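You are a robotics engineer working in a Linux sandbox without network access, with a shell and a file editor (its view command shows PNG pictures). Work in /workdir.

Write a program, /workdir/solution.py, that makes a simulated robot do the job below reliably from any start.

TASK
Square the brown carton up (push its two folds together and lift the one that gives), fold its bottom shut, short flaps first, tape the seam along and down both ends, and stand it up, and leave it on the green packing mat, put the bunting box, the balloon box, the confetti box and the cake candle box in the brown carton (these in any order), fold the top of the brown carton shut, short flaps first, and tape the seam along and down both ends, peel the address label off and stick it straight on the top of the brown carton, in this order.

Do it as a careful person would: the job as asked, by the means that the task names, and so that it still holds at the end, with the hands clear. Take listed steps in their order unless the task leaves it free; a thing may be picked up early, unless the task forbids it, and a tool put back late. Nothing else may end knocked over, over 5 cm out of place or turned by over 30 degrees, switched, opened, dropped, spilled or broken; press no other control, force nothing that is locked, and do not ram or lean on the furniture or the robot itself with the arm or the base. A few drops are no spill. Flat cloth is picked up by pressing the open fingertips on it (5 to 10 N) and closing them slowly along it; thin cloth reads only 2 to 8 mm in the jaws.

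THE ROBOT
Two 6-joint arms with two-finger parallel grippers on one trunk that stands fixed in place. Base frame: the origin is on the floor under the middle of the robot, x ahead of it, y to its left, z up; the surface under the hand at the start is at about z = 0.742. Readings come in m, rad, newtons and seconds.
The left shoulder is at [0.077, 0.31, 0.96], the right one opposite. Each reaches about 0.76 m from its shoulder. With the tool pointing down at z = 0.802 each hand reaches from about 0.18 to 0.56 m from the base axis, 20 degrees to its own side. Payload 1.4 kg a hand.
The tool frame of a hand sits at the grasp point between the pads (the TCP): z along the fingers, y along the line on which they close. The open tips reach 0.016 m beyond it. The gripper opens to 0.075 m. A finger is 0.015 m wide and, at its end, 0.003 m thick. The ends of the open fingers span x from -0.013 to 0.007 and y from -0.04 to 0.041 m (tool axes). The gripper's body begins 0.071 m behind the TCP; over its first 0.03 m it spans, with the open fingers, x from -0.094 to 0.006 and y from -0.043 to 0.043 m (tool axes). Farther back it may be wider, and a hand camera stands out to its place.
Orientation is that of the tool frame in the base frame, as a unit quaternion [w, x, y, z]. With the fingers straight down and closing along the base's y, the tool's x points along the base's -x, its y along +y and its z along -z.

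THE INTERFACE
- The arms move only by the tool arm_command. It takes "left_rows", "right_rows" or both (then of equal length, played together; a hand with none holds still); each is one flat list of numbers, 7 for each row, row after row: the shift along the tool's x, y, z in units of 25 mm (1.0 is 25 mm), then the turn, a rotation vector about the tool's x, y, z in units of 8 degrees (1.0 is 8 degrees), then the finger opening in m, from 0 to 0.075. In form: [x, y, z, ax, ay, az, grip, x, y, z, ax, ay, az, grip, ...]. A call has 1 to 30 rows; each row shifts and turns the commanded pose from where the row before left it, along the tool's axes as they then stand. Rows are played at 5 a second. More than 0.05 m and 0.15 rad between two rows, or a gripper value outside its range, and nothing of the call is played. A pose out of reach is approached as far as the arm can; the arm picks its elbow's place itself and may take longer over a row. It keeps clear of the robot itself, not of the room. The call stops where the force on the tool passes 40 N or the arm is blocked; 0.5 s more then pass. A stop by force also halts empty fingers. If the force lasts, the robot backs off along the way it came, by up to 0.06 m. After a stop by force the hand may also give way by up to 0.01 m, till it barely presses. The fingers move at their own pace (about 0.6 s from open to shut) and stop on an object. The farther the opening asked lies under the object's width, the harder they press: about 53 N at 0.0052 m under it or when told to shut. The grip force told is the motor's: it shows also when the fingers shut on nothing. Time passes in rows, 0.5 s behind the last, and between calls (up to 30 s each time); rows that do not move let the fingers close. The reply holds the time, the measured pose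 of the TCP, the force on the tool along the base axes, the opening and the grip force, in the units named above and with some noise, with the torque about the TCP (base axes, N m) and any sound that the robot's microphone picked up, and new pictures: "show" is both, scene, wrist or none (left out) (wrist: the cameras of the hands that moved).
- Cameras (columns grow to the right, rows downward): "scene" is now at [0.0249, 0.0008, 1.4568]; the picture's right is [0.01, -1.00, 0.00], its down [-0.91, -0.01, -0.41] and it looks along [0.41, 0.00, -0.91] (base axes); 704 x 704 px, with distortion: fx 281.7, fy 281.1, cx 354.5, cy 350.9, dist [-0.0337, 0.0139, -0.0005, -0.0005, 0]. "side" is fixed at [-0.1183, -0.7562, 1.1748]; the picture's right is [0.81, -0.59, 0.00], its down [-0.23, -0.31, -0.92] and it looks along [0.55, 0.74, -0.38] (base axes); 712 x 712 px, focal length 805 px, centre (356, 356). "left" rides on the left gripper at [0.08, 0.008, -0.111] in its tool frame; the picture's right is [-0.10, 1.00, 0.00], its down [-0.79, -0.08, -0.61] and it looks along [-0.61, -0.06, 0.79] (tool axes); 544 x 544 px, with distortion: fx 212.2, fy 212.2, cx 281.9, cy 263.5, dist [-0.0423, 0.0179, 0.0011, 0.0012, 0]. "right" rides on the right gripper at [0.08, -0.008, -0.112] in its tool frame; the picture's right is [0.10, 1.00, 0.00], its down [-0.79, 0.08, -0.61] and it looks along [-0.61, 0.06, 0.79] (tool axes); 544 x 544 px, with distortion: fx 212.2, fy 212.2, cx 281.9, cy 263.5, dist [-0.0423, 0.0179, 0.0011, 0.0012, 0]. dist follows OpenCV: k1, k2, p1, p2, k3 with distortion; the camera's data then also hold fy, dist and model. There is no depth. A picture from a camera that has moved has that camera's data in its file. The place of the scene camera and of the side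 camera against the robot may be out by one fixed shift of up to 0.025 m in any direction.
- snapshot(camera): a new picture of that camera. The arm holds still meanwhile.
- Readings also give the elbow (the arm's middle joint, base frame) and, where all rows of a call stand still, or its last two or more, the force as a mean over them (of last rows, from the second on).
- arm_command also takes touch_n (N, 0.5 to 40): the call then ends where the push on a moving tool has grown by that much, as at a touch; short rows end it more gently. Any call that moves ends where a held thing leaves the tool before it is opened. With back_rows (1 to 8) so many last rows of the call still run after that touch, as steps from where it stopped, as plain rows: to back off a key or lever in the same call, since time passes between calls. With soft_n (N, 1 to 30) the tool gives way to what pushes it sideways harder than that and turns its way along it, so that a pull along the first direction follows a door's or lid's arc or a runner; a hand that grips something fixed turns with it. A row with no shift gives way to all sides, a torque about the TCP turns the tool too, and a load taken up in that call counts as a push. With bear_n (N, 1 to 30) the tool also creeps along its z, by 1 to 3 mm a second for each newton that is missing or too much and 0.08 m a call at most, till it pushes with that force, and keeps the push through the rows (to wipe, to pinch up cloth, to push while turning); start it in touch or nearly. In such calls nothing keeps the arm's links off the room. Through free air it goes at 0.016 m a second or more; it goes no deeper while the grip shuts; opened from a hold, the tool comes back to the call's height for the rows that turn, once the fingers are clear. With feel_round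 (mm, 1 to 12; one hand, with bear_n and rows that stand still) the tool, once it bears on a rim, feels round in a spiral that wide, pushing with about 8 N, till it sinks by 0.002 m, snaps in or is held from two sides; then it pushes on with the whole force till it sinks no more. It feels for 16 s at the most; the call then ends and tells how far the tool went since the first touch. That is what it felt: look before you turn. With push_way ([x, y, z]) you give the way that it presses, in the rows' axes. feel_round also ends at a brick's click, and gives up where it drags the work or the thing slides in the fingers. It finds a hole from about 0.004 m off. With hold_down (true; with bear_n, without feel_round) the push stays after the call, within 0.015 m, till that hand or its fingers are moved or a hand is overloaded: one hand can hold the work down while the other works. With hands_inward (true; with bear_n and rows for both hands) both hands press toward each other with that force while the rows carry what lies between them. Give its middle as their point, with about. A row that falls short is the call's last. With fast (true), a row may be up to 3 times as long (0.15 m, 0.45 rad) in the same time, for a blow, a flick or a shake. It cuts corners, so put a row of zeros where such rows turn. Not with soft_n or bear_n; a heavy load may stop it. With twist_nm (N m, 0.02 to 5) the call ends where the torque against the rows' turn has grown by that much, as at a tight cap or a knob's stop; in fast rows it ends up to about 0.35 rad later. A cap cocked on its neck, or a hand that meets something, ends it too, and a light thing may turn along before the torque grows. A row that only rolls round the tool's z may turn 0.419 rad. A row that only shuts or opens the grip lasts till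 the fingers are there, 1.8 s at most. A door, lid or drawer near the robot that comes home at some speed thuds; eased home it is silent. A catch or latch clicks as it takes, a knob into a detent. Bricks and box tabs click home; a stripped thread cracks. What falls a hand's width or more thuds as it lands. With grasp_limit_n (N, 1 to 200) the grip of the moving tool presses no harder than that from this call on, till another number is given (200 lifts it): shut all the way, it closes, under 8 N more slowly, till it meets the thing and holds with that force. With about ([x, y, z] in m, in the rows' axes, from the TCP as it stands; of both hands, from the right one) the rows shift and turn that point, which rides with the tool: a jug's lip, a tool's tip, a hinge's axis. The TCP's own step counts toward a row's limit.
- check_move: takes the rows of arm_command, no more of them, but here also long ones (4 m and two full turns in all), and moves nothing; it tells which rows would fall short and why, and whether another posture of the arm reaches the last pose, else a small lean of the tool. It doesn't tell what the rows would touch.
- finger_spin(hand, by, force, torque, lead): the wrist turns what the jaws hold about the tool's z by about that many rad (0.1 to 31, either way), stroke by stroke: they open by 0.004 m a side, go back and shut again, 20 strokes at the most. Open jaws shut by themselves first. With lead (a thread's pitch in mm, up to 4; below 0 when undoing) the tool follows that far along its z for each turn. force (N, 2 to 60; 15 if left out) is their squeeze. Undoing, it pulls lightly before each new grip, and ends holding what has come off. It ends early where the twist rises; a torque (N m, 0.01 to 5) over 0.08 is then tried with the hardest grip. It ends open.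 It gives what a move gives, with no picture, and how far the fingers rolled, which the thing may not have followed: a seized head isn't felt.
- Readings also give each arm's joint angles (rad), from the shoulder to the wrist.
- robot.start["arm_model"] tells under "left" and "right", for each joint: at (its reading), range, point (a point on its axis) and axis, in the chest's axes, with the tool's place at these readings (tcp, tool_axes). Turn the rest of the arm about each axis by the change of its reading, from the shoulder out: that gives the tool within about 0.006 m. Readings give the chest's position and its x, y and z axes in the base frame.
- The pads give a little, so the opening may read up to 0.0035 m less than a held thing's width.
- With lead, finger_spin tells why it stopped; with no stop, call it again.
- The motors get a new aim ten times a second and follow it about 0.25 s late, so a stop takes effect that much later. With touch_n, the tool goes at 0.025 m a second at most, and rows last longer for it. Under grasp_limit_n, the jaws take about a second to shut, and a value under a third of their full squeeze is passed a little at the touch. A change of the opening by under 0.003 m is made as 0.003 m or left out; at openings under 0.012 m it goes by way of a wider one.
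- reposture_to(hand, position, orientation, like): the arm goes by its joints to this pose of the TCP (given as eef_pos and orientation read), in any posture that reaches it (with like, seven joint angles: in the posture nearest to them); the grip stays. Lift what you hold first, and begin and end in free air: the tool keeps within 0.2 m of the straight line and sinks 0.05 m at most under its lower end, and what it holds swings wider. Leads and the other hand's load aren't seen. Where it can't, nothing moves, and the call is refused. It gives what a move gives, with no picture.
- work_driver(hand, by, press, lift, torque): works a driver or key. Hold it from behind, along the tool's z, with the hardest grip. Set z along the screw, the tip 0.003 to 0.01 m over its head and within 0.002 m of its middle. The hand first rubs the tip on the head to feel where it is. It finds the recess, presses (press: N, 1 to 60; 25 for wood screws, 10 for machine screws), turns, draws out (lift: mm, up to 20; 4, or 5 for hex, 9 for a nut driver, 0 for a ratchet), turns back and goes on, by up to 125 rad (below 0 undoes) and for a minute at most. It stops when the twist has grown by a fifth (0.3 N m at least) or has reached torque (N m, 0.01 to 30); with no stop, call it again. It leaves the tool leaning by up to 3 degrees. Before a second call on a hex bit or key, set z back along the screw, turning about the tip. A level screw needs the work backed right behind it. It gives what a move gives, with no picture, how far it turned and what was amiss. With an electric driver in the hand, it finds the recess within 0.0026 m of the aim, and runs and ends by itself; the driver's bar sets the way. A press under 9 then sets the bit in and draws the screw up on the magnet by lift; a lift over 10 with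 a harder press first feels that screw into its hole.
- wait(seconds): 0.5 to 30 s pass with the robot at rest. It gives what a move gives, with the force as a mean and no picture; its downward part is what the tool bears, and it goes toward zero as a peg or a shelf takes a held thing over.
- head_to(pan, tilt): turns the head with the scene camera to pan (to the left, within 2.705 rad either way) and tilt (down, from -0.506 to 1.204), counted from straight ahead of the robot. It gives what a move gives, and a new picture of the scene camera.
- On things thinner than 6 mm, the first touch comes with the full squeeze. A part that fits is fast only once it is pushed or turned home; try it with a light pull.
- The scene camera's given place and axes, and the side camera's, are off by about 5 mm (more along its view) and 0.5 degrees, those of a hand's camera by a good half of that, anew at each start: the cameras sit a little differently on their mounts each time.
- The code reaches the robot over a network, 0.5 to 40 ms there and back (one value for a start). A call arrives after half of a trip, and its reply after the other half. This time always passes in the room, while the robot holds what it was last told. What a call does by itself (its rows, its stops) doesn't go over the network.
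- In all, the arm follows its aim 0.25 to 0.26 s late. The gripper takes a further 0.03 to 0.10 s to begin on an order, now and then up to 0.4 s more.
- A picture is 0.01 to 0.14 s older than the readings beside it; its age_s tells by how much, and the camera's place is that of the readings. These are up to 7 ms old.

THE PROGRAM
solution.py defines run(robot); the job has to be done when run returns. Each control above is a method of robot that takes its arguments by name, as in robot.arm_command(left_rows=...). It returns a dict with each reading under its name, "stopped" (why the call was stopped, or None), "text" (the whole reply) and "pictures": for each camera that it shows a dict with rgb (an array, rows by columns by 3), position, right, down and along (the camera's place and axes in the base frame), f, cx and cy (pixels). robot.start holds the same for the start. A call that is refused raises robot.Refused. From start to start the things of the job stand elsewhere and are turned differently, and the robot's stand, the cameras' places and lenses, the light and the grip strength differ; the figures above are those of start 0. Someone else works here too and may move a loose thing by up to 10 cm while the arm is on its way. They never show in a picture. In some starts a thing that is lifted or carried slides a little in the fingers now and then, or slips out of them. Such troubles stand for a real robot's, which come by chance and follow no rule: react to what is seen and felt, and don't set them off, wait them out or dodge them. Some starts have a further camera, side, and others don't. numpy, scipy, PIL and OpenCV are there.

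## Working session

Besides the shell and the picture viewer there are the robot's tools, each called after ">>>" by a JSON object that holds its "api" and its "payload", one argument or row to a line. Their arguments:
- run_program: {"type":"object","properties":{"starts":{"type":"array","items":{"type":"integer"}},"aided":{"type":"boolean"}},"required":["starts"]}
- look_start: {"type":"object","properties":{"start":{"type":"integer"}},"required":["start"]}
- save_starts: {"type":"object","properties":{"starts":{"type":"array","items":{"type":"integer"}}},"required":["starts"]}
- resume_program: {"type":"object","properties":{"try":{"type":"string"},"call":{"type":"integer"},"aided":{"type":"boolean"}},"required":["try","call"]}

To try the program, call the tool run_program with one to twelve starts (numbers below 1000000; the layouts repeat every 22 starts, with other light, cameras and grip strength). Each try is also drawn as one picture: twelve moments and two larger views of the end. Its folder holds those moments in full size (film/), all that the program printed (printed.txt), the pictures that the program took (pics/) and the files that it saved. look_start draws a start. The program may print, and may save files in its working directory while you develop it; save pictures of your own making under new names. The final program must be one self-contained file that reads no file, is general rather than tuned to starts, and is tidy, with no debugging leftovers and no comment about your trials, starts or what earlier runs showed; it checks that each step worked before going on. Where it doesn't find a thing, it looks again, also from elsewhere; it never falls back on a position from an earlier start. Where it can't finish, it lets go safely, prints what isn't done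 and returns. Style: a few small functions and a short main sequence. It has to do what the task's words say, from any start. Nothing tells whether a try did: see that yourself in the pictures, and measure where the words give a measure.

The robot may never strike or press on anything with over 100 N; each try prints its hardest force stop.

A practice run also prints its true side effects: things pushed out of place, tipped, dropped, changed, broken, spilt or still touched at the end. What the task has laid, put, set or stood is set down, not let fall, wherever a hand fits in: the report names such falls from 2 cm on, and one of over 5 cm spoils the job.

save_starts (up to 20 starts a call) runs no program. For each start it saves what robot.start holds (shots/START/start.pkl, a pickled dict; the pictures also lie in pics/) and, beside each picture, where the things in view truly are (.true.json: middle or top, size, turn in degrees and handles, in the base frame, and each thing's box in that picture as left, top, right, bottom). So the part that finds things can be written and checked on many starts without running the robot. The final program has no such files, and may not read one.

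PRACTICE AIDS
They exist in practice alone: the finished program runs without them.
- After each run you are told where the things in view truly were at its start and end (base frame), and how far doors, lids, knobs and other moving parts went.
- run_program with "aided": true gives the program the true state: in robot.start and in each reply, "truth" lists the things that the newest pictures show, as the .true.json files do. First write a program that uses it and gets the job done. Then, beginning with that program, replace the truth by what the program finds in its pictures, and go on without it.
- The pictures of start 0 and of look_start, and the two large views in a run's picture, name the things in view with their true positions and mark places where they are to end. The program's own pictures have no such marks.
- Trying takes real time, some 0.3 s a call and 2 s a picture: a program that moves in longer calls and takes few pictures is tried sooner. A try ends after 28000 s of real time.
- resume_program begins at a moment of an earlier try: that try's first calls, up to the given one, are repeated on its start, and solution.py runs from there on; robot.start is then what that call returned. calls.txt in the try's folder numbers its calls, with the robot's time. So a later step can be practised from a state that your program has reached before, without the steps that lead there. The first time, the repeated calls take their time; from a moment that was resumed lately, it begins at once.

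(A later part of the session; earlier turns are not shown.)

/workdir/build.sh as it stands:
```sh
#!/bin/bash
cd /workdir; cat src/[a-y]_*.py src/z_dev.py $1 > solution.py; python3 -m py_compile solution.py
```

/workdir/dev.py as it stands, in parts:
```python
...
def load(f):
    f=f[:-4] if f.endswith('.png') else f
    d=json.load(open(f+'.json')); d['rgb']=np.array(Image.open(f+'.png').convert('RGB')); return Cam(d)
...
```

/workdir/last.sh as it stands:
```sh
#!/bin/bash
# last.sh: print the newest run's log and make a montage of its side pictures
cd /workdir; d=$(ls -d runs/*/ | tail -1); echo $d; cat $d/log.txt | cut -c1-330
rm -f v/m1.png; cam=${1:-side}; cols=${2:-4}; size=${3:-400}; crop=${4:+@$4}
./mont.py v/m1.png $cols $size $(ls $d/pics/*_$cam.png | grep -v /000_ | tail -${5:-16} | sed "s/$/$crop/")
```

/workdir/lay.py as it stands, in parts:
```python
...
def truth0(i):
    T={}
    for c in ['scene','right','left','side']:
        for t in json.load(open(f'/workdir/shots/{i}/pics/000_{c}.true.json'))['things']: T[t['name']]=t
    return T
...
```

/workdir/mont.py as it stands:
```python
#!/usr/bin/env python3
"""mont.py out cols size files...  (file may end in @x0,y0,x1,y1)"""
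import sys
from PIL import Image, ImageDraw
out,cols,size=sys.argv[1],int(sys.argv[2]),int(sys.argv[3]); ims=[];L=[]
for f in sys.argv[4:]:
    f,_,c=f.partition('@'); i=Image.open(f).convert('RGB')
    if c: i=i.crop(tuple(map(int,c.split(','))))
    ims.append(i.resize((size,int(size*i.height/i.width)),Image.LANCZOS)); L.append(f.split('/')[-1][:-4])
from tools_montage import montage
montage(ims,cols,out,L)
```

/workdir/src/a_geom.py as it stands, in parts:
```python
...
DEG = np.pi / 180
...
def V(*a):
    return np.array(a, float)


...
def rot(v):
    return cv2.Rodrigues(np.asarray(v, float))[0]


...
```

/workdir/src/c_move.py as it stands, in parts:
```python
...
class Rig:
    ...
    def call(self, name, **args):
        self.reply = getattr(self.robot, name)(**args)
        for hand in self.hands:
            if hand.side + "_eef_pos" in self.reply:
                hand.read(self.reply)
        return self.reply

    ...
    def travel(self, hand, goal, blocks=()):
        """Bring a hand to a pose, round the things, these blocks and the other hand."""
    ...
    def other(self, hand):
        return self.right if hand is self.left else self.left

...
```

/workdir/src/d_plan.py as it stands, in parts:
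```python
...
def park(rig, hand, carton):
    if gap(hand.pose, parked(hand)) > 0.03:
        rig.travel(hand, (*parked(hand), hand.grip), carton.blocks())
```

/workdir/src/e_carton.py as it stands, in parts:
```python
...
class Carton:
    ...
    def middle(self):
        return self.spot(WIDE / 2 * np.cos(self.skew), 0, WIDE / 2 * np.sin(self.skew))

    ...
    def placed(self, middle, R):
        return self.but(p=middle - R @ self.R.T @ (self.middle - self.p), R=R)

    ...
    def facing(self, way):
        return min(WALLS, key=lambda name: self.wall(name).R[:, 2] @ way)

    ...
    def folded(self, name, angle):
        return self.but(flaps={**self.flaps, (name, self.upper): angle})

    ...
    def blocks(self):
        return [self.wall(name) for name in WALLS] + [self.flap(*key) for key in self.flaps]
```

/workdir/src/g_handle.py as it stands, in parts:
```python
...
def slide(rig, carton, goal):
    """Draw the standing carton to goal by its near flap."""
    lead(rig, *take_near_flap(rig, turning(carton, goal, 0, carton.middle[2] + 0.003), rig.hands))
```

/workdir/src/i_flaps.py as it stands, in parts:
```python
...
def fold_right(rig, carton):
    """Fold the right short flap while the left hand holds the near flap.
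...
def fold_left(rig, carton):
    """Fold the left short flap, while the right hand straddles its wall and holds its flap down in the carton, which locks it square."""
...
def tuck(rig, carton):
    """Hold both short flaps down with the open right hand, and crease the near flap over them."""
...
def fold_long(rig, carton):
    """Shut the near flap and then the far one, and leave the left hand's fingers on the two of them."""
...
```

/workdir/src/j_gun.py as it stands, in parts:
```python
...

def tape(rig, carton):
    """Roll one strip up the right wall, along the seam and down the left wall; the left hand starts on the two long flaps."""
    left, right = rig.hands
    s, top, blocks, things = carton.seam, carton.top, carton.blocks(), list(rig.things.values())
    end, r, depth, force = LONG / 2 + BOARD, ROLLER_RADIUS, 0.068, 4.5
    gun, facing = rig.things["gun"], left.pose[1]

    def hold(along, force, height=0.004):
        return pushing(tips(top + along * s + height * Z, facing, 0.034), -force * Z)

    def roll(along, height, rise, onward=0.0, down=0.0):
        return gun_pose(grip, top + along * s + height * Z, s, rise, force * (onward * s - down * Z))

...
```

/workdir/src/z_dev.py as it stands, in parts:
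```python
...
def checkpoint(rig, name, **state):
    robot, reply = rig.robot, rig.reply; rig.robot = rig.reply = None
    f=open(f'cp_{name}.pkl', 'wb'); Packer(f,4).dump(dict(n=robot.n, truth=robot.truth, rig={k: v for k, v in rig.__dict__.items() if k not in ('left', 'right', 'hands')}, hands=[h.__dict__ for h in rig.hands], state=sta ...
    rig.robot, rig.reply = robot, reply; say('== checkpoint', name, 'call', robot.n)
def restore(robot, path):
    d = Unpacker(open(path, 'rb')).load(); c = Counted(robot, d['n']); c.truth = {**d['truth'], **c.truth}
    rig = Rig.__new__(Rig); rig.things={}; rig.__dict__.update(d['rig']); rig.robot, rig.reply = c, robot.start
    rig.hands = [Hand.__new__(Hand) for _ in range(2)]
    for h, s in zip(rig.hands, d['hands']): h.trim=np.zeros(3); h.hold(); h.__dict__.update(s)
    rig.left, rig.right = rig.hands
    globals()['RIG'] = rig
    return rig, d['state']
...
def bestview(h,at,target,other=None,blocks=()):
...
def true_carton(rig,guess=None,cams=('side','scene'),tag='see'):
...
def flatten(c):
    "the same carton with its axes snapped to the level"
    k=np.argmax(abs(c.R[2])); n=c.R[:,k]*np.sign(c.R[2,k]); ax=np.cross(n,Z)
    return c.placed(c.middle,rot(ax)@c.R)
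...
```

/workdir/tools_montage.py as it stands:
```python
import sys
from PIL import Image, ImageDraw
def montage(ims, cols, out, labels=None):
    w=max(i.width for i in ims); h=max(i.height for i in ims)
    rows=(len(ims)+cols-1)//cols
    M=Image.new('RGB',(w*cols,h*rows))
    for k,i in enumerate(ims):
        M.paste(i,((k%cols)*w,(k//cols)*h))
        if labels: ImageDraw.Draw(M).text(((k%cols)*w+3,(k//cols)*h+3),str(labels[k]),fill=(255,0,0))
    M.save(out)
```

```bash
cd /workdir; ./last.sh scene 3 500 200,200,500,500 | grep -v choose | sed "s/'size[^]]*]//g; s/'name': //g; s/'foot_top_z'//g; s/bB=90 .*//"
```

```text
runs/063_start7/
[4, 'board', 'gun']
   pinch 0.0028
[265] see L [0.366 0.079 0.931] [ 0. -0.  1.] R [ 0.204 -0.502  0.988] [-0. -0. -0.] C [0.521, 0.004, 0.794] y-89.0 t90 
   stow cake candle box 0.008 blk0/ball12@4 0.003, blk11/ball32@2 0.004, blk3/ball32@3 0.005 | table/ball32@0 0.027
   box grip cake candle box 0.0436 [ 1.1  0.3 -0.4]
[275] lowered L [ 0.474 -0.062  0.771] [-2.  0. -1.] R [ 0.204 -0.502  0.988] [ 0. -0.  0.] C [0.521, 0.004, 0.794] y-89.0 t90 
[279] see L [ 0.446 -0.063  0.962] [-1.  0. -0.] R [ 0.204 -0.502  0.988] [ 0. -0.  0.] C [0.521, 0.004, 0.794] y-89.0 t90 
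[0.444 0.001 0.794] [ 0.474 -0.053  0.76 ] {'cake candle box', 'centre': [0.474, -0.054, 0.76], , 'yaw': 1.0, 'tilt': 0, : [0.749, 0.771]}
   stow bunting box 0.004 blk12/ball2@4 -0.001, blk2/ball13@4 -0.000, blk9/ball15@4 0.003 | table/ball32@0 0.017
   box grip bunting box 0.051 [-0.2 -0.1 -1.3]
[289] lowered L [ 0.42  -0.073  0.775] [-1.  0.  0.] R [ 0.204 -0.502  0.988] [0. 0. 1.] C [0.521, 0.004, 0.794] y-89.0 t90 
[293] see L [ 0.447 -0.072  0.964] [-1.  0. -1.] R [ 0.204 -0.502  0.988] [-0. -1. -0.] C [0.521, 0.004, 0.794] y-89.0 t90 
[0.444 0.001 0.794] [ 0.417 -0.046  0.764] {'bunting box', 'centre': [0.419, -0.044, 0.771], , 'yaw': 1.0, 'tilt': 5, : [0.753, 0.788]}
   stow balloon box 0.006 blk11/ball16@3 0.001, blk0/ball13@4 0.001, blk1/ball32@4 0.005 | blk3/ball32@0 0.011
   box grip balloon box 0.0494 [ 0.8  0.4 -1. ]
[306] lowered L [0.203 0.5   0.989] [-0. -0.  0.] R [0.472 0.064 0.785] [ 1. -0. -0.] C [0.521, 0.004, 0.794] y-89.0 t90 
[310] see L [0.203 0.5   0.989] [-1.  0. -0.] R [0.443 0.066 0.975] [2. 2. 0.] C [0.521, 0.005, 0.794] y-90.0 t90 
[0.444 0.001 0.794] [0.474 0.057 0.767] {'balloon box', 'centre': [0.475, 0.057, 0.767], , 'yaw': 0.0, 'tilt': 0, : [0.749, 0.785]}
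   stow confetti box 0.002 blk14/ball3@4 -0.003, blk7/ball32@2 -0.002, blk1/ball32@4 -0.001 | plinth/ball32@0 0.005
   box grip confetti box 0.0488 [ 0.2 -0.7 -1.1]
[321] lowered L [0.203 0.5   0.989] [-1.  0.  0.] R [0.415 0.058 0.782] [-2. -1.  3.] C [0.521, 0.005, 0.794] y-90.0 t90 
[325] see L [0.203 0.5   0.989] [-1.  0.  1.] R [0.444 0.058 0.975] [-1. -0. -1.] C [0.52, 0.003, 0.794] y-90.0 t90 
[ 0.443 -0.     0.794] [0.417 0.062 0.766] {'confetti box', 'centre': [0.415, 0.062, 0.767], , 'yaw': -1.0, 'tilt': 0, : [0.749, 0.784]}
[328] see L [0.203 0.5   0.989] [-0.  0.  0.] R [ 0.202 -0.499  0.989] [-1.  1. -1.] C [0.52, 0.003, 0.794] y-90.0 t90
[{'cake candle box', 'centre': [0.478, -0.054, 0.76], , 'yaw': 2.0, 'tilt': 0, : [0.749, 0.771]}, {'bunting box', 'centre': [0.419, -0.044, 0.771], , 'yaw': 1.0, 'tilt': 5, : [0.753, 0.788]}, {'balloon box', 'centre': [0.484, 0
== checkpoint loaded call 328
```

View /workdir/v/m1.png

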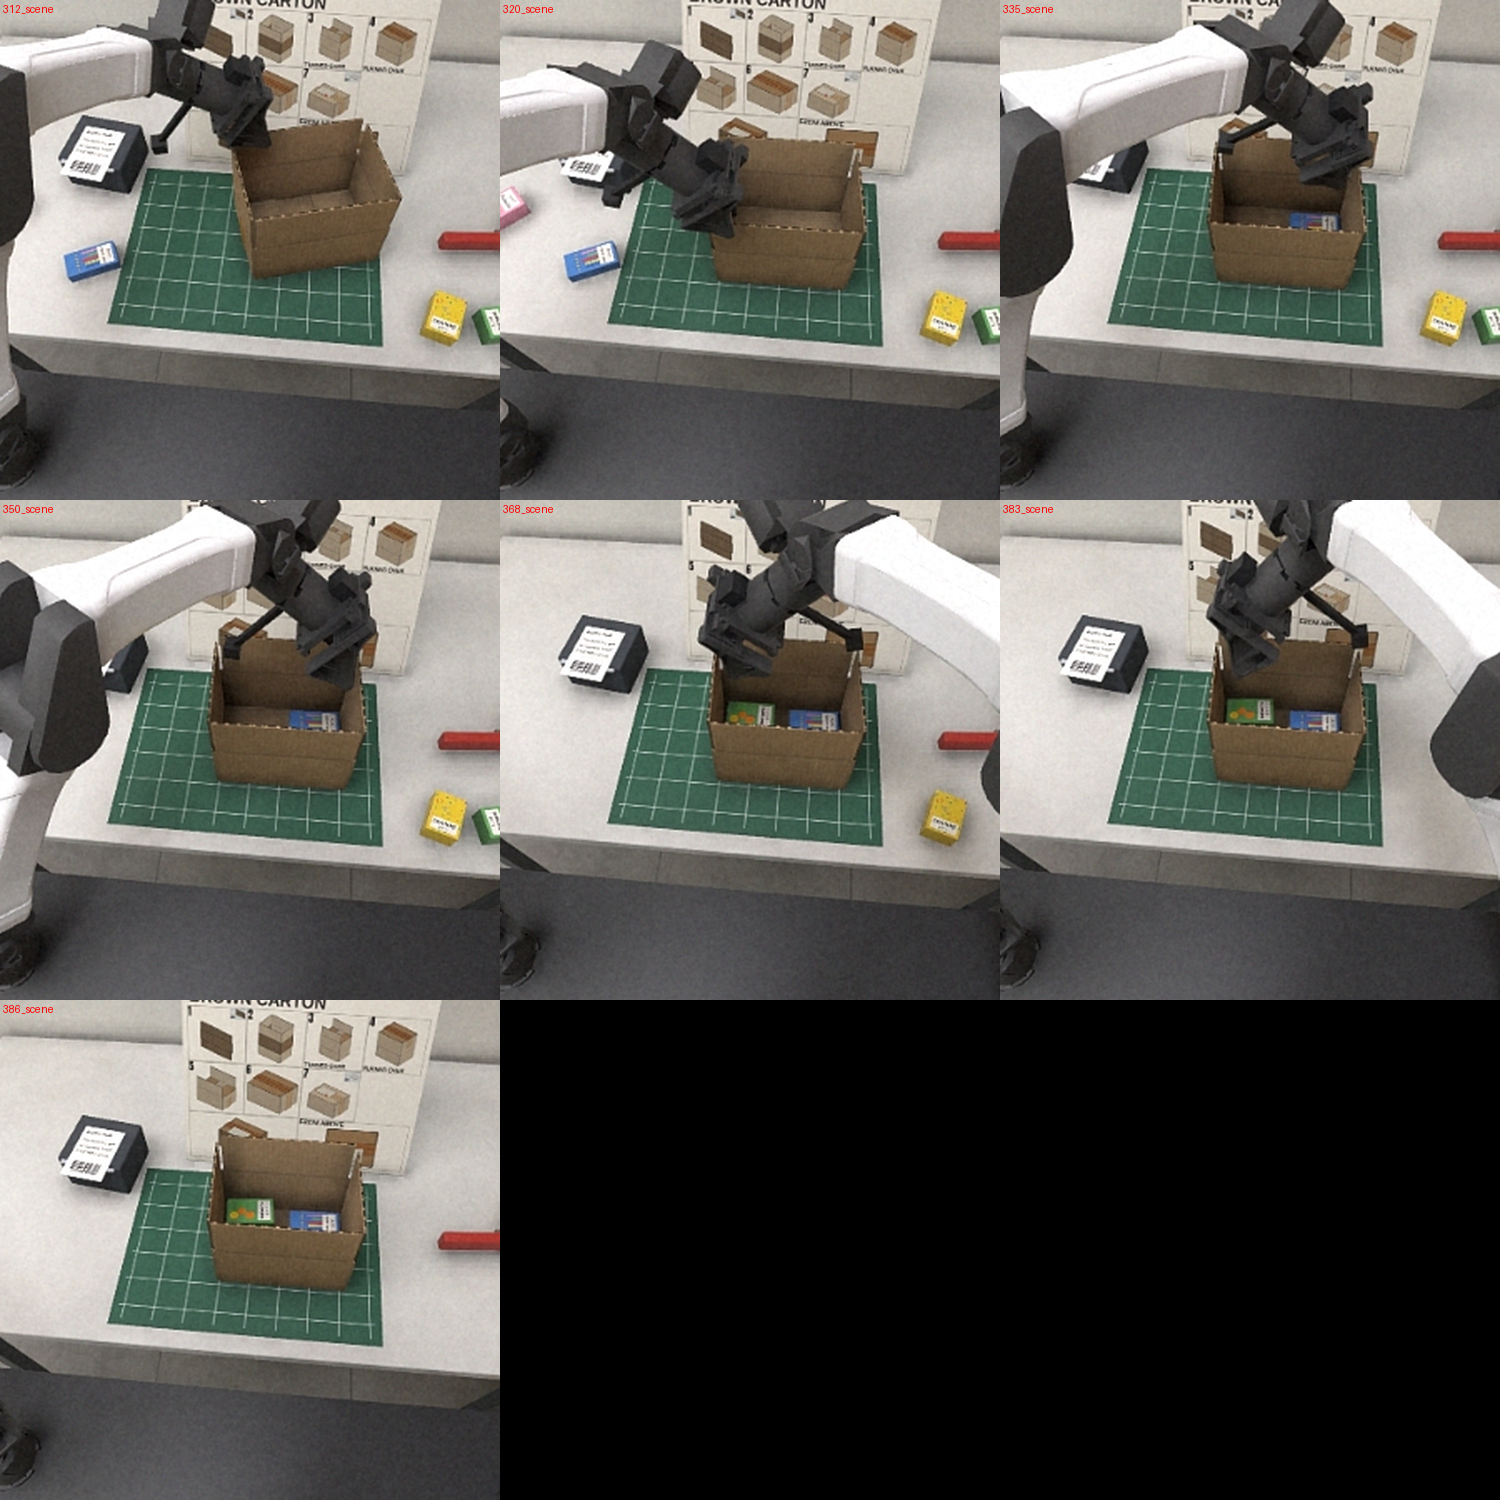

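```bash
cd /workdir; cat > e32.py <<'E'
def experiment(robot):
    global STEP
    rig,st=restore(robot,'/workdir/runs/063_start7/cp_loaded.pkl'); L,R=rig.hands; c=st['c']; m=rig.mat
    def see(g): return flatten(true_carton(rig,g))
    g=c.placed(V(0.46,-0.04,c.middle[2]),rot(15*DEG*Z)@c.R); slide(rig,c,g); c=see(g)
    fold_right(rig,c); c=see(c.folded(c.facing(-c.seam),72*DEG)); checkpoint(rig,'one',c=c)
    fold_left(rig,c); c=see(c.folded(c.facing(c.seam),72*DEG)); checkpoint(rig,'two',c=c)
    c=see(tuck(rig,c)); checkpoint(rig,'tucked',c=c)
    c=see(fold_long(rig,c)); checkpoint(rig,'long',c=c)
    tape(rig,c); c=see(c); checkpoint(rig,'taped',c=c)
E
./build.sh e32.py && ./dry.py | cut -c1-200
```

```text
   choose left 0.124 [-0.008 -0.707 -0.707] [-0.005  0.707 -0.707] 
   choose right 0.044 [-0.005  0.707 -0.707] [-0.008 -0.707 -0.707] 
   pinch 0.0
   choose left 0.158 [ 0.176 -0.685 -0.707] [-0.188  0.682 -0.707] 
   pinch 0.0
   choose right -0.006 [ 0.214  0.791 -0.574] [-0.15  -0.554 -0.819] blk4/ball8@10 -0.006
   choose right 0.015 [ 0.002  0.819 -0.574] [-0.001 -0.574 -0.819] 
== checkpoint one call 349
   choose right 0.019 [ 0.084  0.022 -0.996] [-0.963 -0.256 -0.087] 
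   choose left 0.015 [ 0.21  -0.792 -0.574] [-0.147  0.554 -0.819] 
== checkpoint two call 358
   choose left 0.036 [ 0.246 -0.934 -0.259] [-0.075  0.248 -0.966] 
   pinch 0.0
   choose right 0.010 [ 0.408  0.109 -0.906] [-0.876 -0.233 -0.423] blk1/ball32@1 0.010, blk0/ball16@1 0.010, blk10/ball16@1 0.010
== checkpoint tucked call 372
   choose left 0.087 [ 0.222 -0.837 -0.5  ] [-0.128  0.483 -0.866] 
   choose right 0.065 [ 0.493  0.412 -0.766] [-0.588 -0.491 -0.643] 
== checkpoint long call 379
   choose right 0.047 [-0.  0. -1.] [ 0.087 -0.996 -0.   ] 
   gun grip 0.0
   choose right 0.024 [0.966 0.257 0.   ] [ 0.218 -0.82  -0.53 ] 
   choose left 0.036 [ 0.497 -0.287 -0.819] [-0.709  0.41  -0.574] 
== checkpoint taped call 406
```

>>> {"api": "resume_program", "payload": {
  "try": "063_start7",
  "call": 328,
  "aided": true
}}

```text
start 7: the program ran to its end; ended at 742 s after 92 calls; force stops 0; side effects: none; picture: runs/064_start7/film.png
truly, at the start (base frame, m): brown carton middle [0.454, 0.11, 0.744], turned -88.0 degrees; green packing mat top [0.435, 0.05, 0.742], turned -90.0 degrees; bunting box middle [0.458, 0.515, 0.755], turned 44.0 degrees; brown carton inside top [0.41, 0.109, 0.82], turned -88.0 degrees; balloon box middle [0.323, -0.36, 0.758], turned -169.0 degrees; confetti box middle [0.325, -0.263, 0.757], turned -109.0 degrees; cake candle box middle [0.379, 0.318, 0.751], turned 25.0 degrees; address label middle [0.562, 0.345, 0.816], turned -98.0 degrees; brown carton back bottom flap middle [0.37, -0.042, 0.753], turned to 0.0 degrees (shut 90.0, open 0.0); brown carton left bottom flap middle [0.369, 0.138, 0.75], turned to 0.0 degrees (shut 90.0, open 0.0); brown carton right bottom flap middle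 [0.374, -0.072, 0.746], turned to -0.0 degrees (shut 90.0, open 0.0); brown carton front bottom flap middle [0.366, 0.107, 0.744], turned to 0.0 degrees (shut 90.0, open 0.0); brown carton left wall middle [0.454, 0.14, 0.75], turned to 2.0 degrees (shut 90.0, open 0.0); brown carton back wall middle [0.459, -0.04, 0.753], turned to 178.0 degrees (shut 90.0, open 0.0); brown carton left top flap middle [0.539, 0.142, 0.75], turned to 0.0 degrees (shut 90.0, open 0.0); label feeder middle [0.588, 0.341, 0.777], turned -98.0 degrees
truly, at the end (base frame, m): brown carton middle [0.538, -0.013, 0.794], turned -76.0 degrees; green packing mat top [0.435, 0.05, 0.742], turned -90.0 degrees; address label middle [0.562, 0.345, 0.816], turned -98.0 degrees; red tape gun middle [0.491, -0.42, 0.769], turned -86.0 degrees; brown carton right wall middle [0.491, -0.139, 0.794], turned to 87.4 degrees (shut 90.0, open 0.0); brown carton right top flap middle [0.48, -0.102, 0.841], turned to 90.0 degrees (shut 90.0, open 0.0); brown carton right bottom flap middle [0.48, -0.102, 0.747], turned to 89.7 degrees (shut 90.0, open 0.0); brown carton back wall middle [0.391, -0.057, 0.794], turned to 92.6 degrees (shut 90.0, open 0.0); brown carton back top flap middle [0.428, -0.048, 0.845], turned to 90.3 degrees (shut 90.0, open 0.0); brown carton back bottom flap middle [0.428, -0.048, 0.744], turned to 90.0 degrees (shut 90.0, open 0.0); brown carton front top flap middle [0.501, -0.022, 0.845], turned to 90.3 degrees (shut 90.0, open 0.0); brown carton front bottom flap middle [0.501, -0.022, 0.744], turned to 90.0 degrees (shut 90.0, open 0.0); brown carton left top flap middle [0.449, 0.032, 0.841], turned to 90.0 degrees (shut 90.0, open 0.0); leaflet middle [0.715, -0.014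, 0.873], turned -90.0 degrees; brown carton left wall middle [0.438, 0.068, 0.794], turned to 87.4 degrees (shut 90.0, open 0.0)
truly, parts that move: brown carton back bottom flap turns from 90 (shut) to 0 (open) degrees: 0 at the start, 0 to 90.2 on the way, 90 at the end; brown carton left bottom flap turns from 90 (shut) to 0 (open) degrees: 0 at the start, 0 to 89.9 on the way, 89.9 at the end; brown carton right bottom flap turns from 90 (shut) to 0 (open) degrees: -0 at the start, -0 to 89.9 on the way, 89.7 at the end; brown carton front bottom flap turns from 90 (shut) to 0 (open) degrees: 0 at the start, 0 to 90.2 on the way, 90 at the end; brown carton left wall turns from 90 (shut) to 0 (open) degrees: 2 at the start, 2 to 87.4 on the way, 87.4 at the end; brown carton back wall turns from 90 (shut) to 0 (open) degrees: 178 at the start, 92.6 to 178 on the way, 92.6 at the end; brown carton left top flap turns from 90 (shut) to 0 (open) degrees: 0 at the start, 0 to 131.1 on the way, 90 at the end; brown carton front top flap turns from 90 (shut) to 0 (open) degrees: -3.3 at the start, -3.4 to 90.3 on the way, 90.3 at the end
```

```bash
cd /workdir; ./last.sh side 4 350 130,150,500,520 | grep -v choose | sed -E "s/[bflr]B=90 //g"
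```

```text
runs/064_start7/
   pinch 0.0028
[336] see L [0.203 0.5   0.989] [ 1. -0. -0.] R [ 0.41  -0.142  0.935] [-2. -0. -0.] C [0.535, -0.014, 0.794] y-75.0 t90 fT=-3 lwall=87 rwall=87
   pinch 0.0028
[354] see L [0.371 0.019 0.935] [ 2. -1.  0.] R [ 0.475 -0.131  0.913] [-0. -0. -1.] C [0.535, -0.014, 0.794] y-75.0 t90 bT=1 fT=-3 lwall=87 rT=87 rwall=87
== checkpoint one call 354
[359] braced L [0.371 0.019 0.935] [ 1.  0. -1.] R [ 0.451 -0.127  0.829] [ 1. -0.  3.] C [0.535, -0.014, 0.794] y-75.0 t90 bT=1 fT=-3 lwall=87 rT=123 rwall=87
[366] see L [0.42  0.07  0.929] [ 1. -0.  1.] R [ 0.453 -0.131  0.898] [-1. -1. -0.] C [0.535, -0.014, 0.794] y-75.0 t90 bT=1 fT=-3 lT=67 lwall=87 rT=87 rwall=87
== checkpoint two call 366
   pinch 0.0028
[374] pressed L [0.368 0.023 0.9  ] [-1.  1.  2.] R [ 0.48  -0.034  0.847] [1. 1. 3.] C [0.535, -0.014, 0.794] y-76.0 t90 bT=1 fT=-3 lT=101 lwall=87 rT=101 rwall=87
[376] tucked L [0.419 0.037 0.863] [-3.  2.  2.] R [ 0.481 -0.034  0.846] [0. 0. 3.] C [0.537, -0.014, 0.794] y-76.0 t90 bT=70 fT=-3 lT=101 lwall=87 rT=102 rwall=87
[382] see L [0.403 0.078 0.893] [ 1.  0. -0.] R [ 0.486 -0.031  0.905] [-0.  0.  0.] C [0.538, -0.013, 0.794] y-76.0 t90 bT=38 fT=-3 lT=82 lwall=87 rT=91 rwall=87
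== checkpoint tucked call 382
[387] long in L [0.462 0.064 0.858] [-0.  0.  4.] R [ 0.433 -0.052  0.855] [-3. -1. 22.] C [0.538, -0.013, 0.794] y-76.0 t90 bT=90 fT=90 lT=90 lwall=87 rT=90 rwall=87
[391] see L [0.441 0.057 0.855] [-0. -0. 14.] R [ 0.413 -0.074  0.905] [ 0. -0. -1.] C [0.538, -0.013, 0.794] y-76.0 t90 bT=90 fT=90 lT=90 lwall=87 rT=90 rwall=87
== checkpoint long call 391
   gun grip 0.0218
   [402] text: heard: rip
   [403] text: heard: rip, snap, rip, rip, rip
   [404] text: heard: rip, rip
   [407] text: heard: rip, rip, rip, rip
   [410] text: heard: rip, snap, rip
   [413] text: heard: snap
[420] see L [0.362 0.42  1.2  ] [ 1.  0. -1.] R [ 0.473 -0.379  0.822] [ 0. -1. -0.] C [0.538, -0.013, 0.794] y-76.0 t90 bT=90 fT=90 lT=90 rT=90 rwall=87
== checkpoint taped call 420
```

```bash
cd /workdir; ls runs/064_start7/pics | tail -4; ls runs/064_start7/film; ./mont.py v/m1.png 2 600 $(ls runs/064_start7/pics/*_side.png | tail -1)@230,230,430,430 $(ls runs/064_start7/pics/*_scene.png | tail -1)@280,260,460,440; sed -n '400,415p' runs/064_start7/calls.txt | cut -c1-120
```

```text
482_side.json
482_side.png
483_scene.json
483_scene.png
00_427s.png
01_452s.png
02_508s.png
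03_536s.png
04_551s.png
05_564s.png
06_601s.png
07_621s.png
08_649s.png
09_668s.png
10_741s.png
11_742s.png
400 686.9 s arm_command
401 687.9 s arm_command
402 689.8 s arm_command
403 694.5 s arm_command
404 697.7 s arm_command
405 699.6 s arm_command
406 702.7 s arm_command
407 709.0 s arm_command
408 713.6 s arm_command
409 716.1 s arm_command
410 721.2 s arm_command
411 722.7 s arm_command
412 726.6 s arm_command
413 731.6 s arm_command
414 736.5 s arm_command
415 738.0 s arm_command
```

View /workdir/v/m1.png

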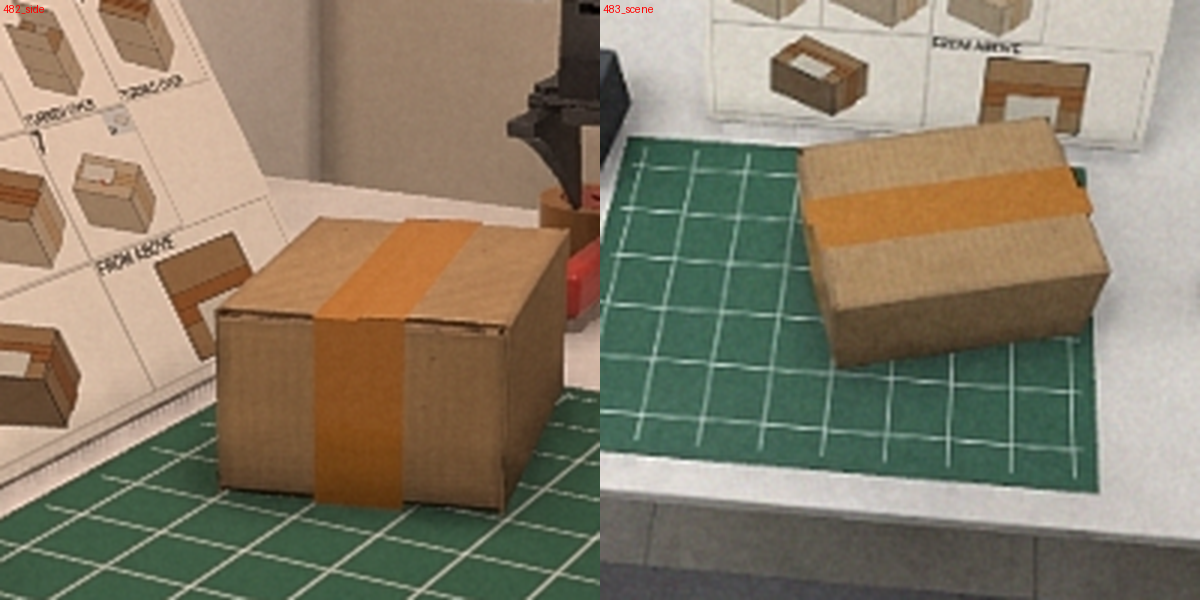

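```bash
cd /workdir; ls runs/*/pics/*_right.png runs/*/pics/*_left.png | wc -l; ls v | head -50; python3 - <<'E'
import glob,json,numpy as np
best=[]
for f in glob.glob('/workdir/runs/*/pics/*_[lr]*.json'):
    if 'true' in f: continue
    j=json.load(open(f))
    if 'position' not in j: continue
    p=np.array(j['position']); a=np.array(j['along']); d=np.array([0.68,-0.014,0.85])-p
    if '_start7' in f and a@d/np.linalg.norm(d)>0.75: best.append((round(np.linalg.norm(d),3),f))
print(sorted(best)[:8])
E
```

```text
197
lay.png
m1.png
m2.png
top.png
[(np.float64(0.301), '/workdir/runs/015_start7/pics/046_left.json'), (np.float64(0.302), '/workdir/runs/015_start7/pics/051_left.json'), (np.float64(0.307), '/workdir/runs/016_start7/pics/046_left.json'), (np.float64(0.307), '/workdir/runs/016_start7/pics/049_left.json'), (np.float64(0.307), '/workdir/runs/016_start7/pics/062_left.json'), (np.float64(0.307), '/workdir/runs/017_start7/pics/046_left.json'), (np.float64(0.307), '/workdir/runs/017_start7/pics/049_left.json'), (np.float64(0.307), '/workdir/runs/017_start7/pics/062_left.json')]
```

```bash
cd /workdir; sed -i 's/def tape(rig, carton):/def tape(rig, carton, depth=0.068):/; s/end, r, depth, force = LONG \/ 2 + BOARD, ROLLER_RADIUS, 0.068, 4.5/end, r, force = LONG \/ 2 + BOARD, ROLLER_RADIUS, 4.5/' src/j_gun.py
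cat > e33.py <<'E'
def peek(rig,h,at,target,c):
    v=bestview(h,V(*at),V(*target),rig.other(h),[*rig.things.values(),*c.blocks()])
    if v: rig.travel(h,v,c.blocks()); rig.call('snapshot',camera=h.side)
def experiment(robot):
    global STEP
    rig,st=restore(robot,'/workdir/runs/064_start7/cp_long.pkl'); L,R=rig.hands; c=st['c']; m=rig.mat
    def see(g): return flatten(true_carton(rig,g))
    tape(rig,c,0.036); c=see(c); checkpoint(rig,'taped',c=c)
    peek(rig,R,(0.46,-0.25,0.84),(0.49,-0.14,0.8),c); park(rig,R,c)
    peek(rig,L,(0.38,0.16,0.84),(0.44,0.07,0.8),c)
    peek(rig,L,(0.52,0.1,0.9),(0.66,0.06,0.8),c)
    peek(rig,L,(0.42,0.33,0.86),(0.53,0.345,0.81),c)
    peek(rig,L,(0.46,0.22,0.83),(0.53,0.345,0.81),c)
    peek(rig,L,(0.5,0.35,0.95),(0.55,0.345,0.81),c)
E
./build.sh e33.py && ./dry.py | cut -c1-200
```

```text
   choose right 0.047 [-0.  0. -1.] [ 0.087 -0.996 -0.   ] 
   gun grip 0.0
   choose right 0.029 [0.969 0.247 0.   ] [ 0.229 -0.898 -0.375] 
   choose left 0.028 [ 0.612 -0.354 -0.707] [-0.612  0.354 -0.707] 
== checkpoint taped call 418
   view merit 0.025 [ 0.563 -0.16   0.851]
   view merit 0.030 [0.459 0.059 0.887]
   view merit 0.039 [0.62  0.007 0.894]
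   view merit 0.072 [0.551 0.338 0.898]
   view merit 0.039 [0.472 0.353 0.857]
   view merit 0.043 [0.556 0.26  0.863]
```

>>> {"api": "resume_program", "payload": {
  "try": "064_start7",
  "call": 391,
  "aided": true
}}

```text
start 7: the program ran to its end; ended at 769 s after 42 calls; force stops 0; side effects: none; picture: runs/065_start7/film.png
truly, at the start (base frame, m): brown carton middle [0.454, 0.11, 0.744], turned -88.0 degrees; green packing mat top [0.435, 0.05, 0.742], turned -90.0 degrees; bunting box middle [0.458, 0.515, 0.755], turned 44.0 degrees; brown carton inside top [0.41, 0.109, 0.82], turned -88.0 degrees; balloon box middle [0.323, -0.36, 0.758], turned -169.0 degrees; confetti box middle [0.325, -0.263, 0.757], turned -109.0 degrees; cake candle box middle [0.379, 0.318, 0.751], turned 25.0 degrees; address label middle [0.562, 0.345, 0.816], turned -98.0 degrees; brown carton back bottom flap middle [0.37, -0.042, 0.753], turned to 0.0 degrees (shut 90.0, open 0.0); brown carton left bottom flap middle [0.369, 0.138, 0.75], turned to 0.0 degrees (shut 90.0, open 0.0); brown carton right bottom flap middle [0.374, -0.072, 0.746], turned to -0.0 degrees (shut 90.0, open 0.0); brown carton front bottom flap middle [0.366, 0.107, 0.744], turned to 0.0 degrees (shut 90.0, open 0.0); brown carton left wall middle [0.454, 0.14, 0.75], turned to 2.0 degrees (shut 90.0, open 0.0); brown carton back wall middle [0.459, -0.04, 0.753], turned to 178.0 degrees (shut 90.0, open 0.0); brown carton left top flap middle [0.539, 0.142, 0.75], turned to 0.0 degrees (shut 90.0, open 0.0); label feeder middle [0.588, 0.341, 0.777], turned -98.0 degrees
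truly, at the end (base frame, m): brown carton middle [0.538, -0.013, 0.794], turned -76.0 degrees; green packing mat top [0.435, 0.05, 0.742], turned -90.0 degrees; address label middle [0.562, 0.345, 0.816], turned -98.0 degrees; label feeder middle [0.588, 0.341, 0.777], turned -98.0 degrees; brown carton left wall middle [0.438, 0.068, 0.794], turned to 87.4 degrees (shut 90.0, open 0.0); brown carton left top flap middle [0.449, 0.032, 0.841], turned to 90.0 degrees (shut 90.0, open 0.0); brown carton front top flap middle [0.501, -0.022, 0.845], turned to 90.3 degrees (shut 90.0, open 0.0); brown carton front bottom flap middle [0.501, -0.022, 0.744], turned to 90.0 degrees (shut 90.0, open 0.0); leaflet middle [0.715, -0.014, 0.873], turned -90.0 degrees; brown carton back top flap middle [0.428, -0.048, 0.845], turned to 90.3 degrees (shut 90.0, open 0.0); brown carton back bottom flap middle [0.428, -0.048, 0.744], turned to 90.0 degrees (shut 90.0, open 0.0); brown carton back wall middle [0.391, -0.057, 0.794], turned to 92.6 degrees (shut 90.0, open 0.0); red tape gun middle [0.489, -0.42, 0.769], turned -86.0 degrees; brown carton right top flap middle [0.48, -0.102, 0.841], turned to 90.0 degrees (shut 90.0, open 0.0); brown carton right wall middle [0.491, -0.139, 0.794], turned to 87.4 degrees (shut 90.0, open 0.0)
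truly, parts that move: brown carton back bottom flap turns from 90 (shut) to 0 (open) degrees: 0 at the start, 0 to 90.2 on the way, 90 at the end; brown carton left bottom flap turns from 90 (shut) to 0 (open) degrees: 0 at the start, 0 to 0 on the way, 0 at the end; brown carton right bottom flap turns from 90 (shut) to 0 (open) degrees: -0 at the start, -0 to 89.7 on the way, 89.7 at the end; brown carton front bottom flap turns from 90 (shut) to 0 (open) degrees: 0 at the start, 0 to 90.2 on the way, 90 at the end; brown carton left wall turns from 90 (shut) to 0 (open) degrees: 2 at the start, 2 to 87.4 on the way, 87.4 at the end; brown carton back wall turns from 90 (shut) to 0 (open) degrees: 178 at the start, 92.6 to 178 on the way, 92.6 at the end; brown carton left top flap turns from 90 (shut) to 0 (open) degrees: 0 at the start, 0 to 131.1 on the way, 90 at the end; brown carton right top flap turns from 90 (shut) to 0 (open) degrees: 0.3 at the start, 0.3 to 125.9 on the way, 90 at the end
```

```bash
cd /workdir; d=$(ls -d runs/*/ | tail -1); grep -v 'choose\|merit' $d/log.txt | cut -c1-150; ./mont.py v/m1.png 3 544 $(ls $d/pics/*_{right,left}.png | grep -v 000_ | sort | tail -6)
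```

```text
   gun grip 0.0218
   [402] text: heard: rip
   [403] text: heard: rip, rip
   [404] text: heard: rip, rip
   [407] text: heard: rip, rip, rip, rip
   [410] text: heard: rip
   [413] text: heard: snap
[420] see L [0.362 0.42  1.2  ] [ 0. -0.  0.] R [ 0.472 -0.379  0.822] [-1.  0.  0.] C [0.538, -0.013, 0.794] y-76.0 t90 bB=90 bT=90 fB=90 fT=90 lT=90
== checkpoint taped call 420
```

View /workdir/v/m1.png

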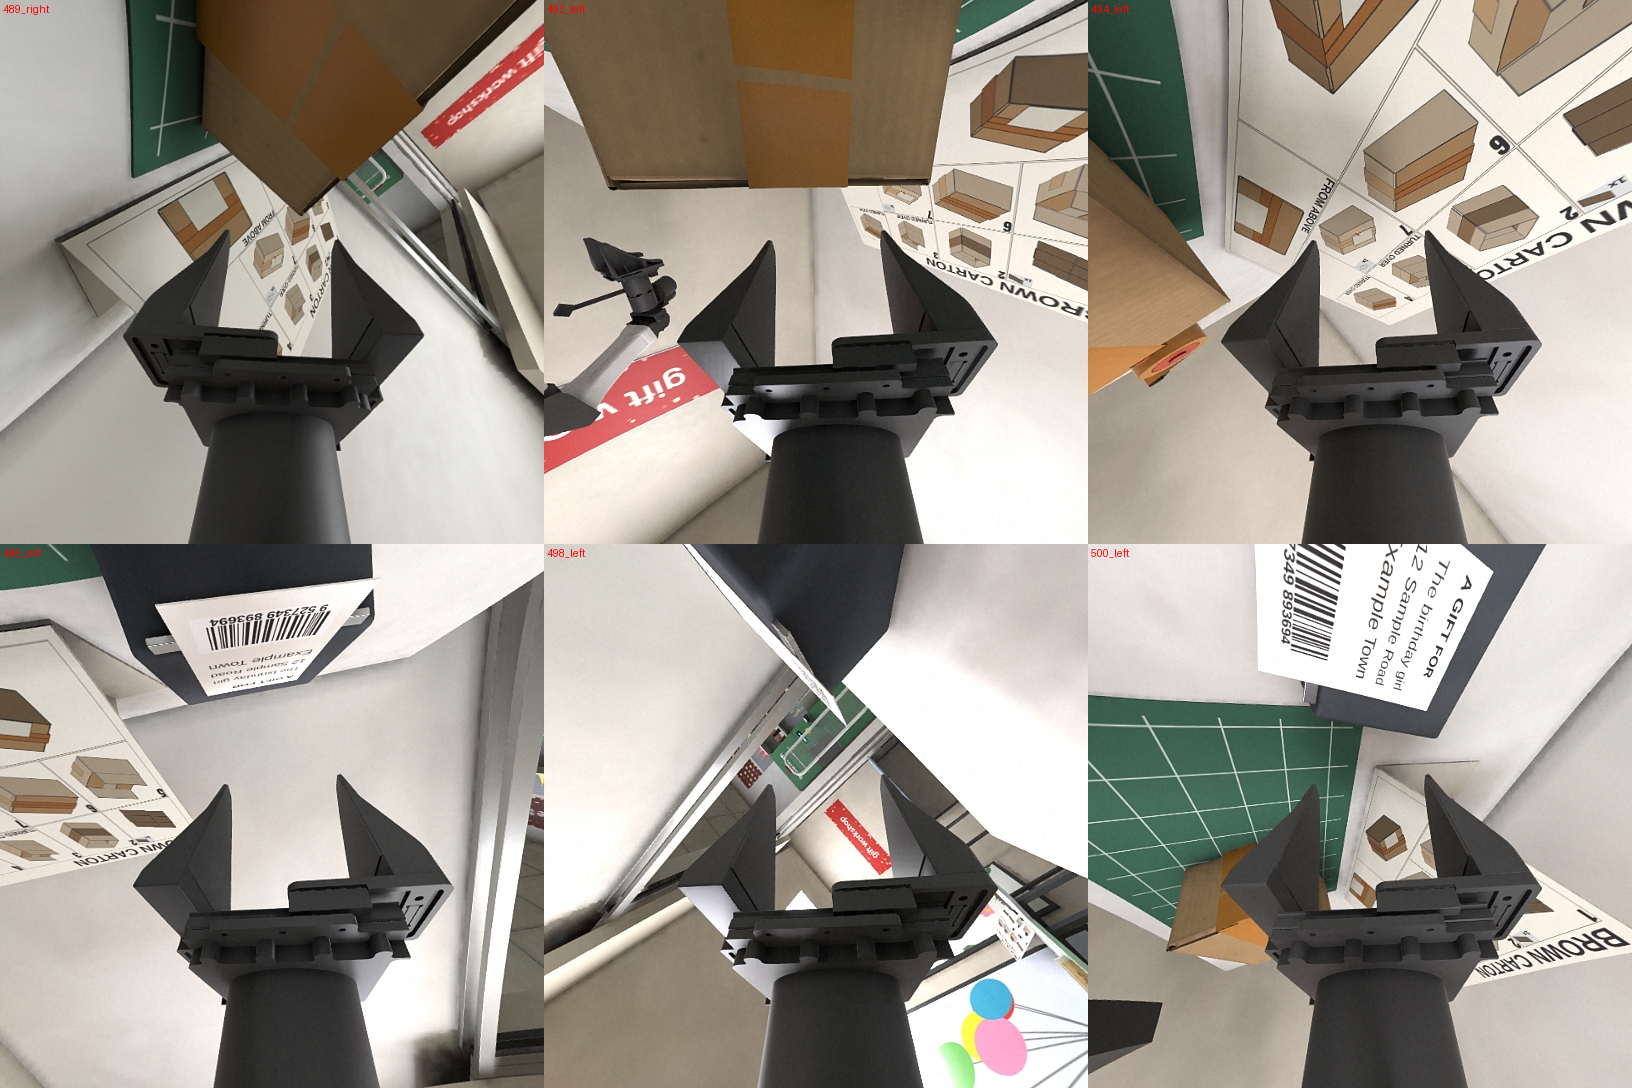

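```bash
cd /workdir; d=runs/065_start7/pics; python3 - <<'E'
from PIL import Image
d='/workdir/runs/065_start7/pics/'
a=Image.open(d+'494_left.png'); b=Image.open(d+'492_left.png'); c=Image.open(d+'489_right.png')
out=Image.new('RGB',(1500,500))
out.paste(a.crop((255,70,415,230)).rotate(140,Image.BICUBIC).resize((500,500),Image.LANCZOS),(0,0))
out.paste(b.crop((410,35,550,175)).rotate(180).resize((500,500),Image.LANCZOS),(500,0))
out.paste(a.crop((125,150,305,330)).rotate(110,Image.BICUBIC).resize((500,500),Image.LANCZOS),(1000,0))
out.save('/workdir/v/m1.png')
E
python3 -c "
import json
for t in json.load(open('/workdir/runs/065_start7/pics/496_left.true.json'))['things']: print(t)" 2>/dev/null | cut -c1-300; python3 -c "
from lay import *
T=truth0(7); print(T['address label'],T['label feeder'],T['green packing mat'],T['brown carton inside'])"
```

```text
{'name': 'address label', 'centre': [0.562, 0.345, 0.816], 'size': [0.076, 0.114, 0.0], 'yaw': -98.0, 'tilt': 0, 'foot_top_z': [0.815, 0.816], 'box': [113, 381, 217, 420]} {'name': 'label feeder', 'centre': [0.588, 0.341, 0.777], 'size': [0.12, 0.118, 0.075], 'yaw': -98.0, 'tilt': 0, 'foot_top_z': [0.74, 0.815], 'box': [87, 375, 215, 473]} {'name': 'green packing mat', 'top': [0.435, 0.05, 0.742], 'size': [0.44, 0.32], 'yaw': -90.0} {'name': 'brown carton inside', 'top': [0.41, 0.109, 0.82], 'size': [0.198, 0.138], 'yaw': -88.0}
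```

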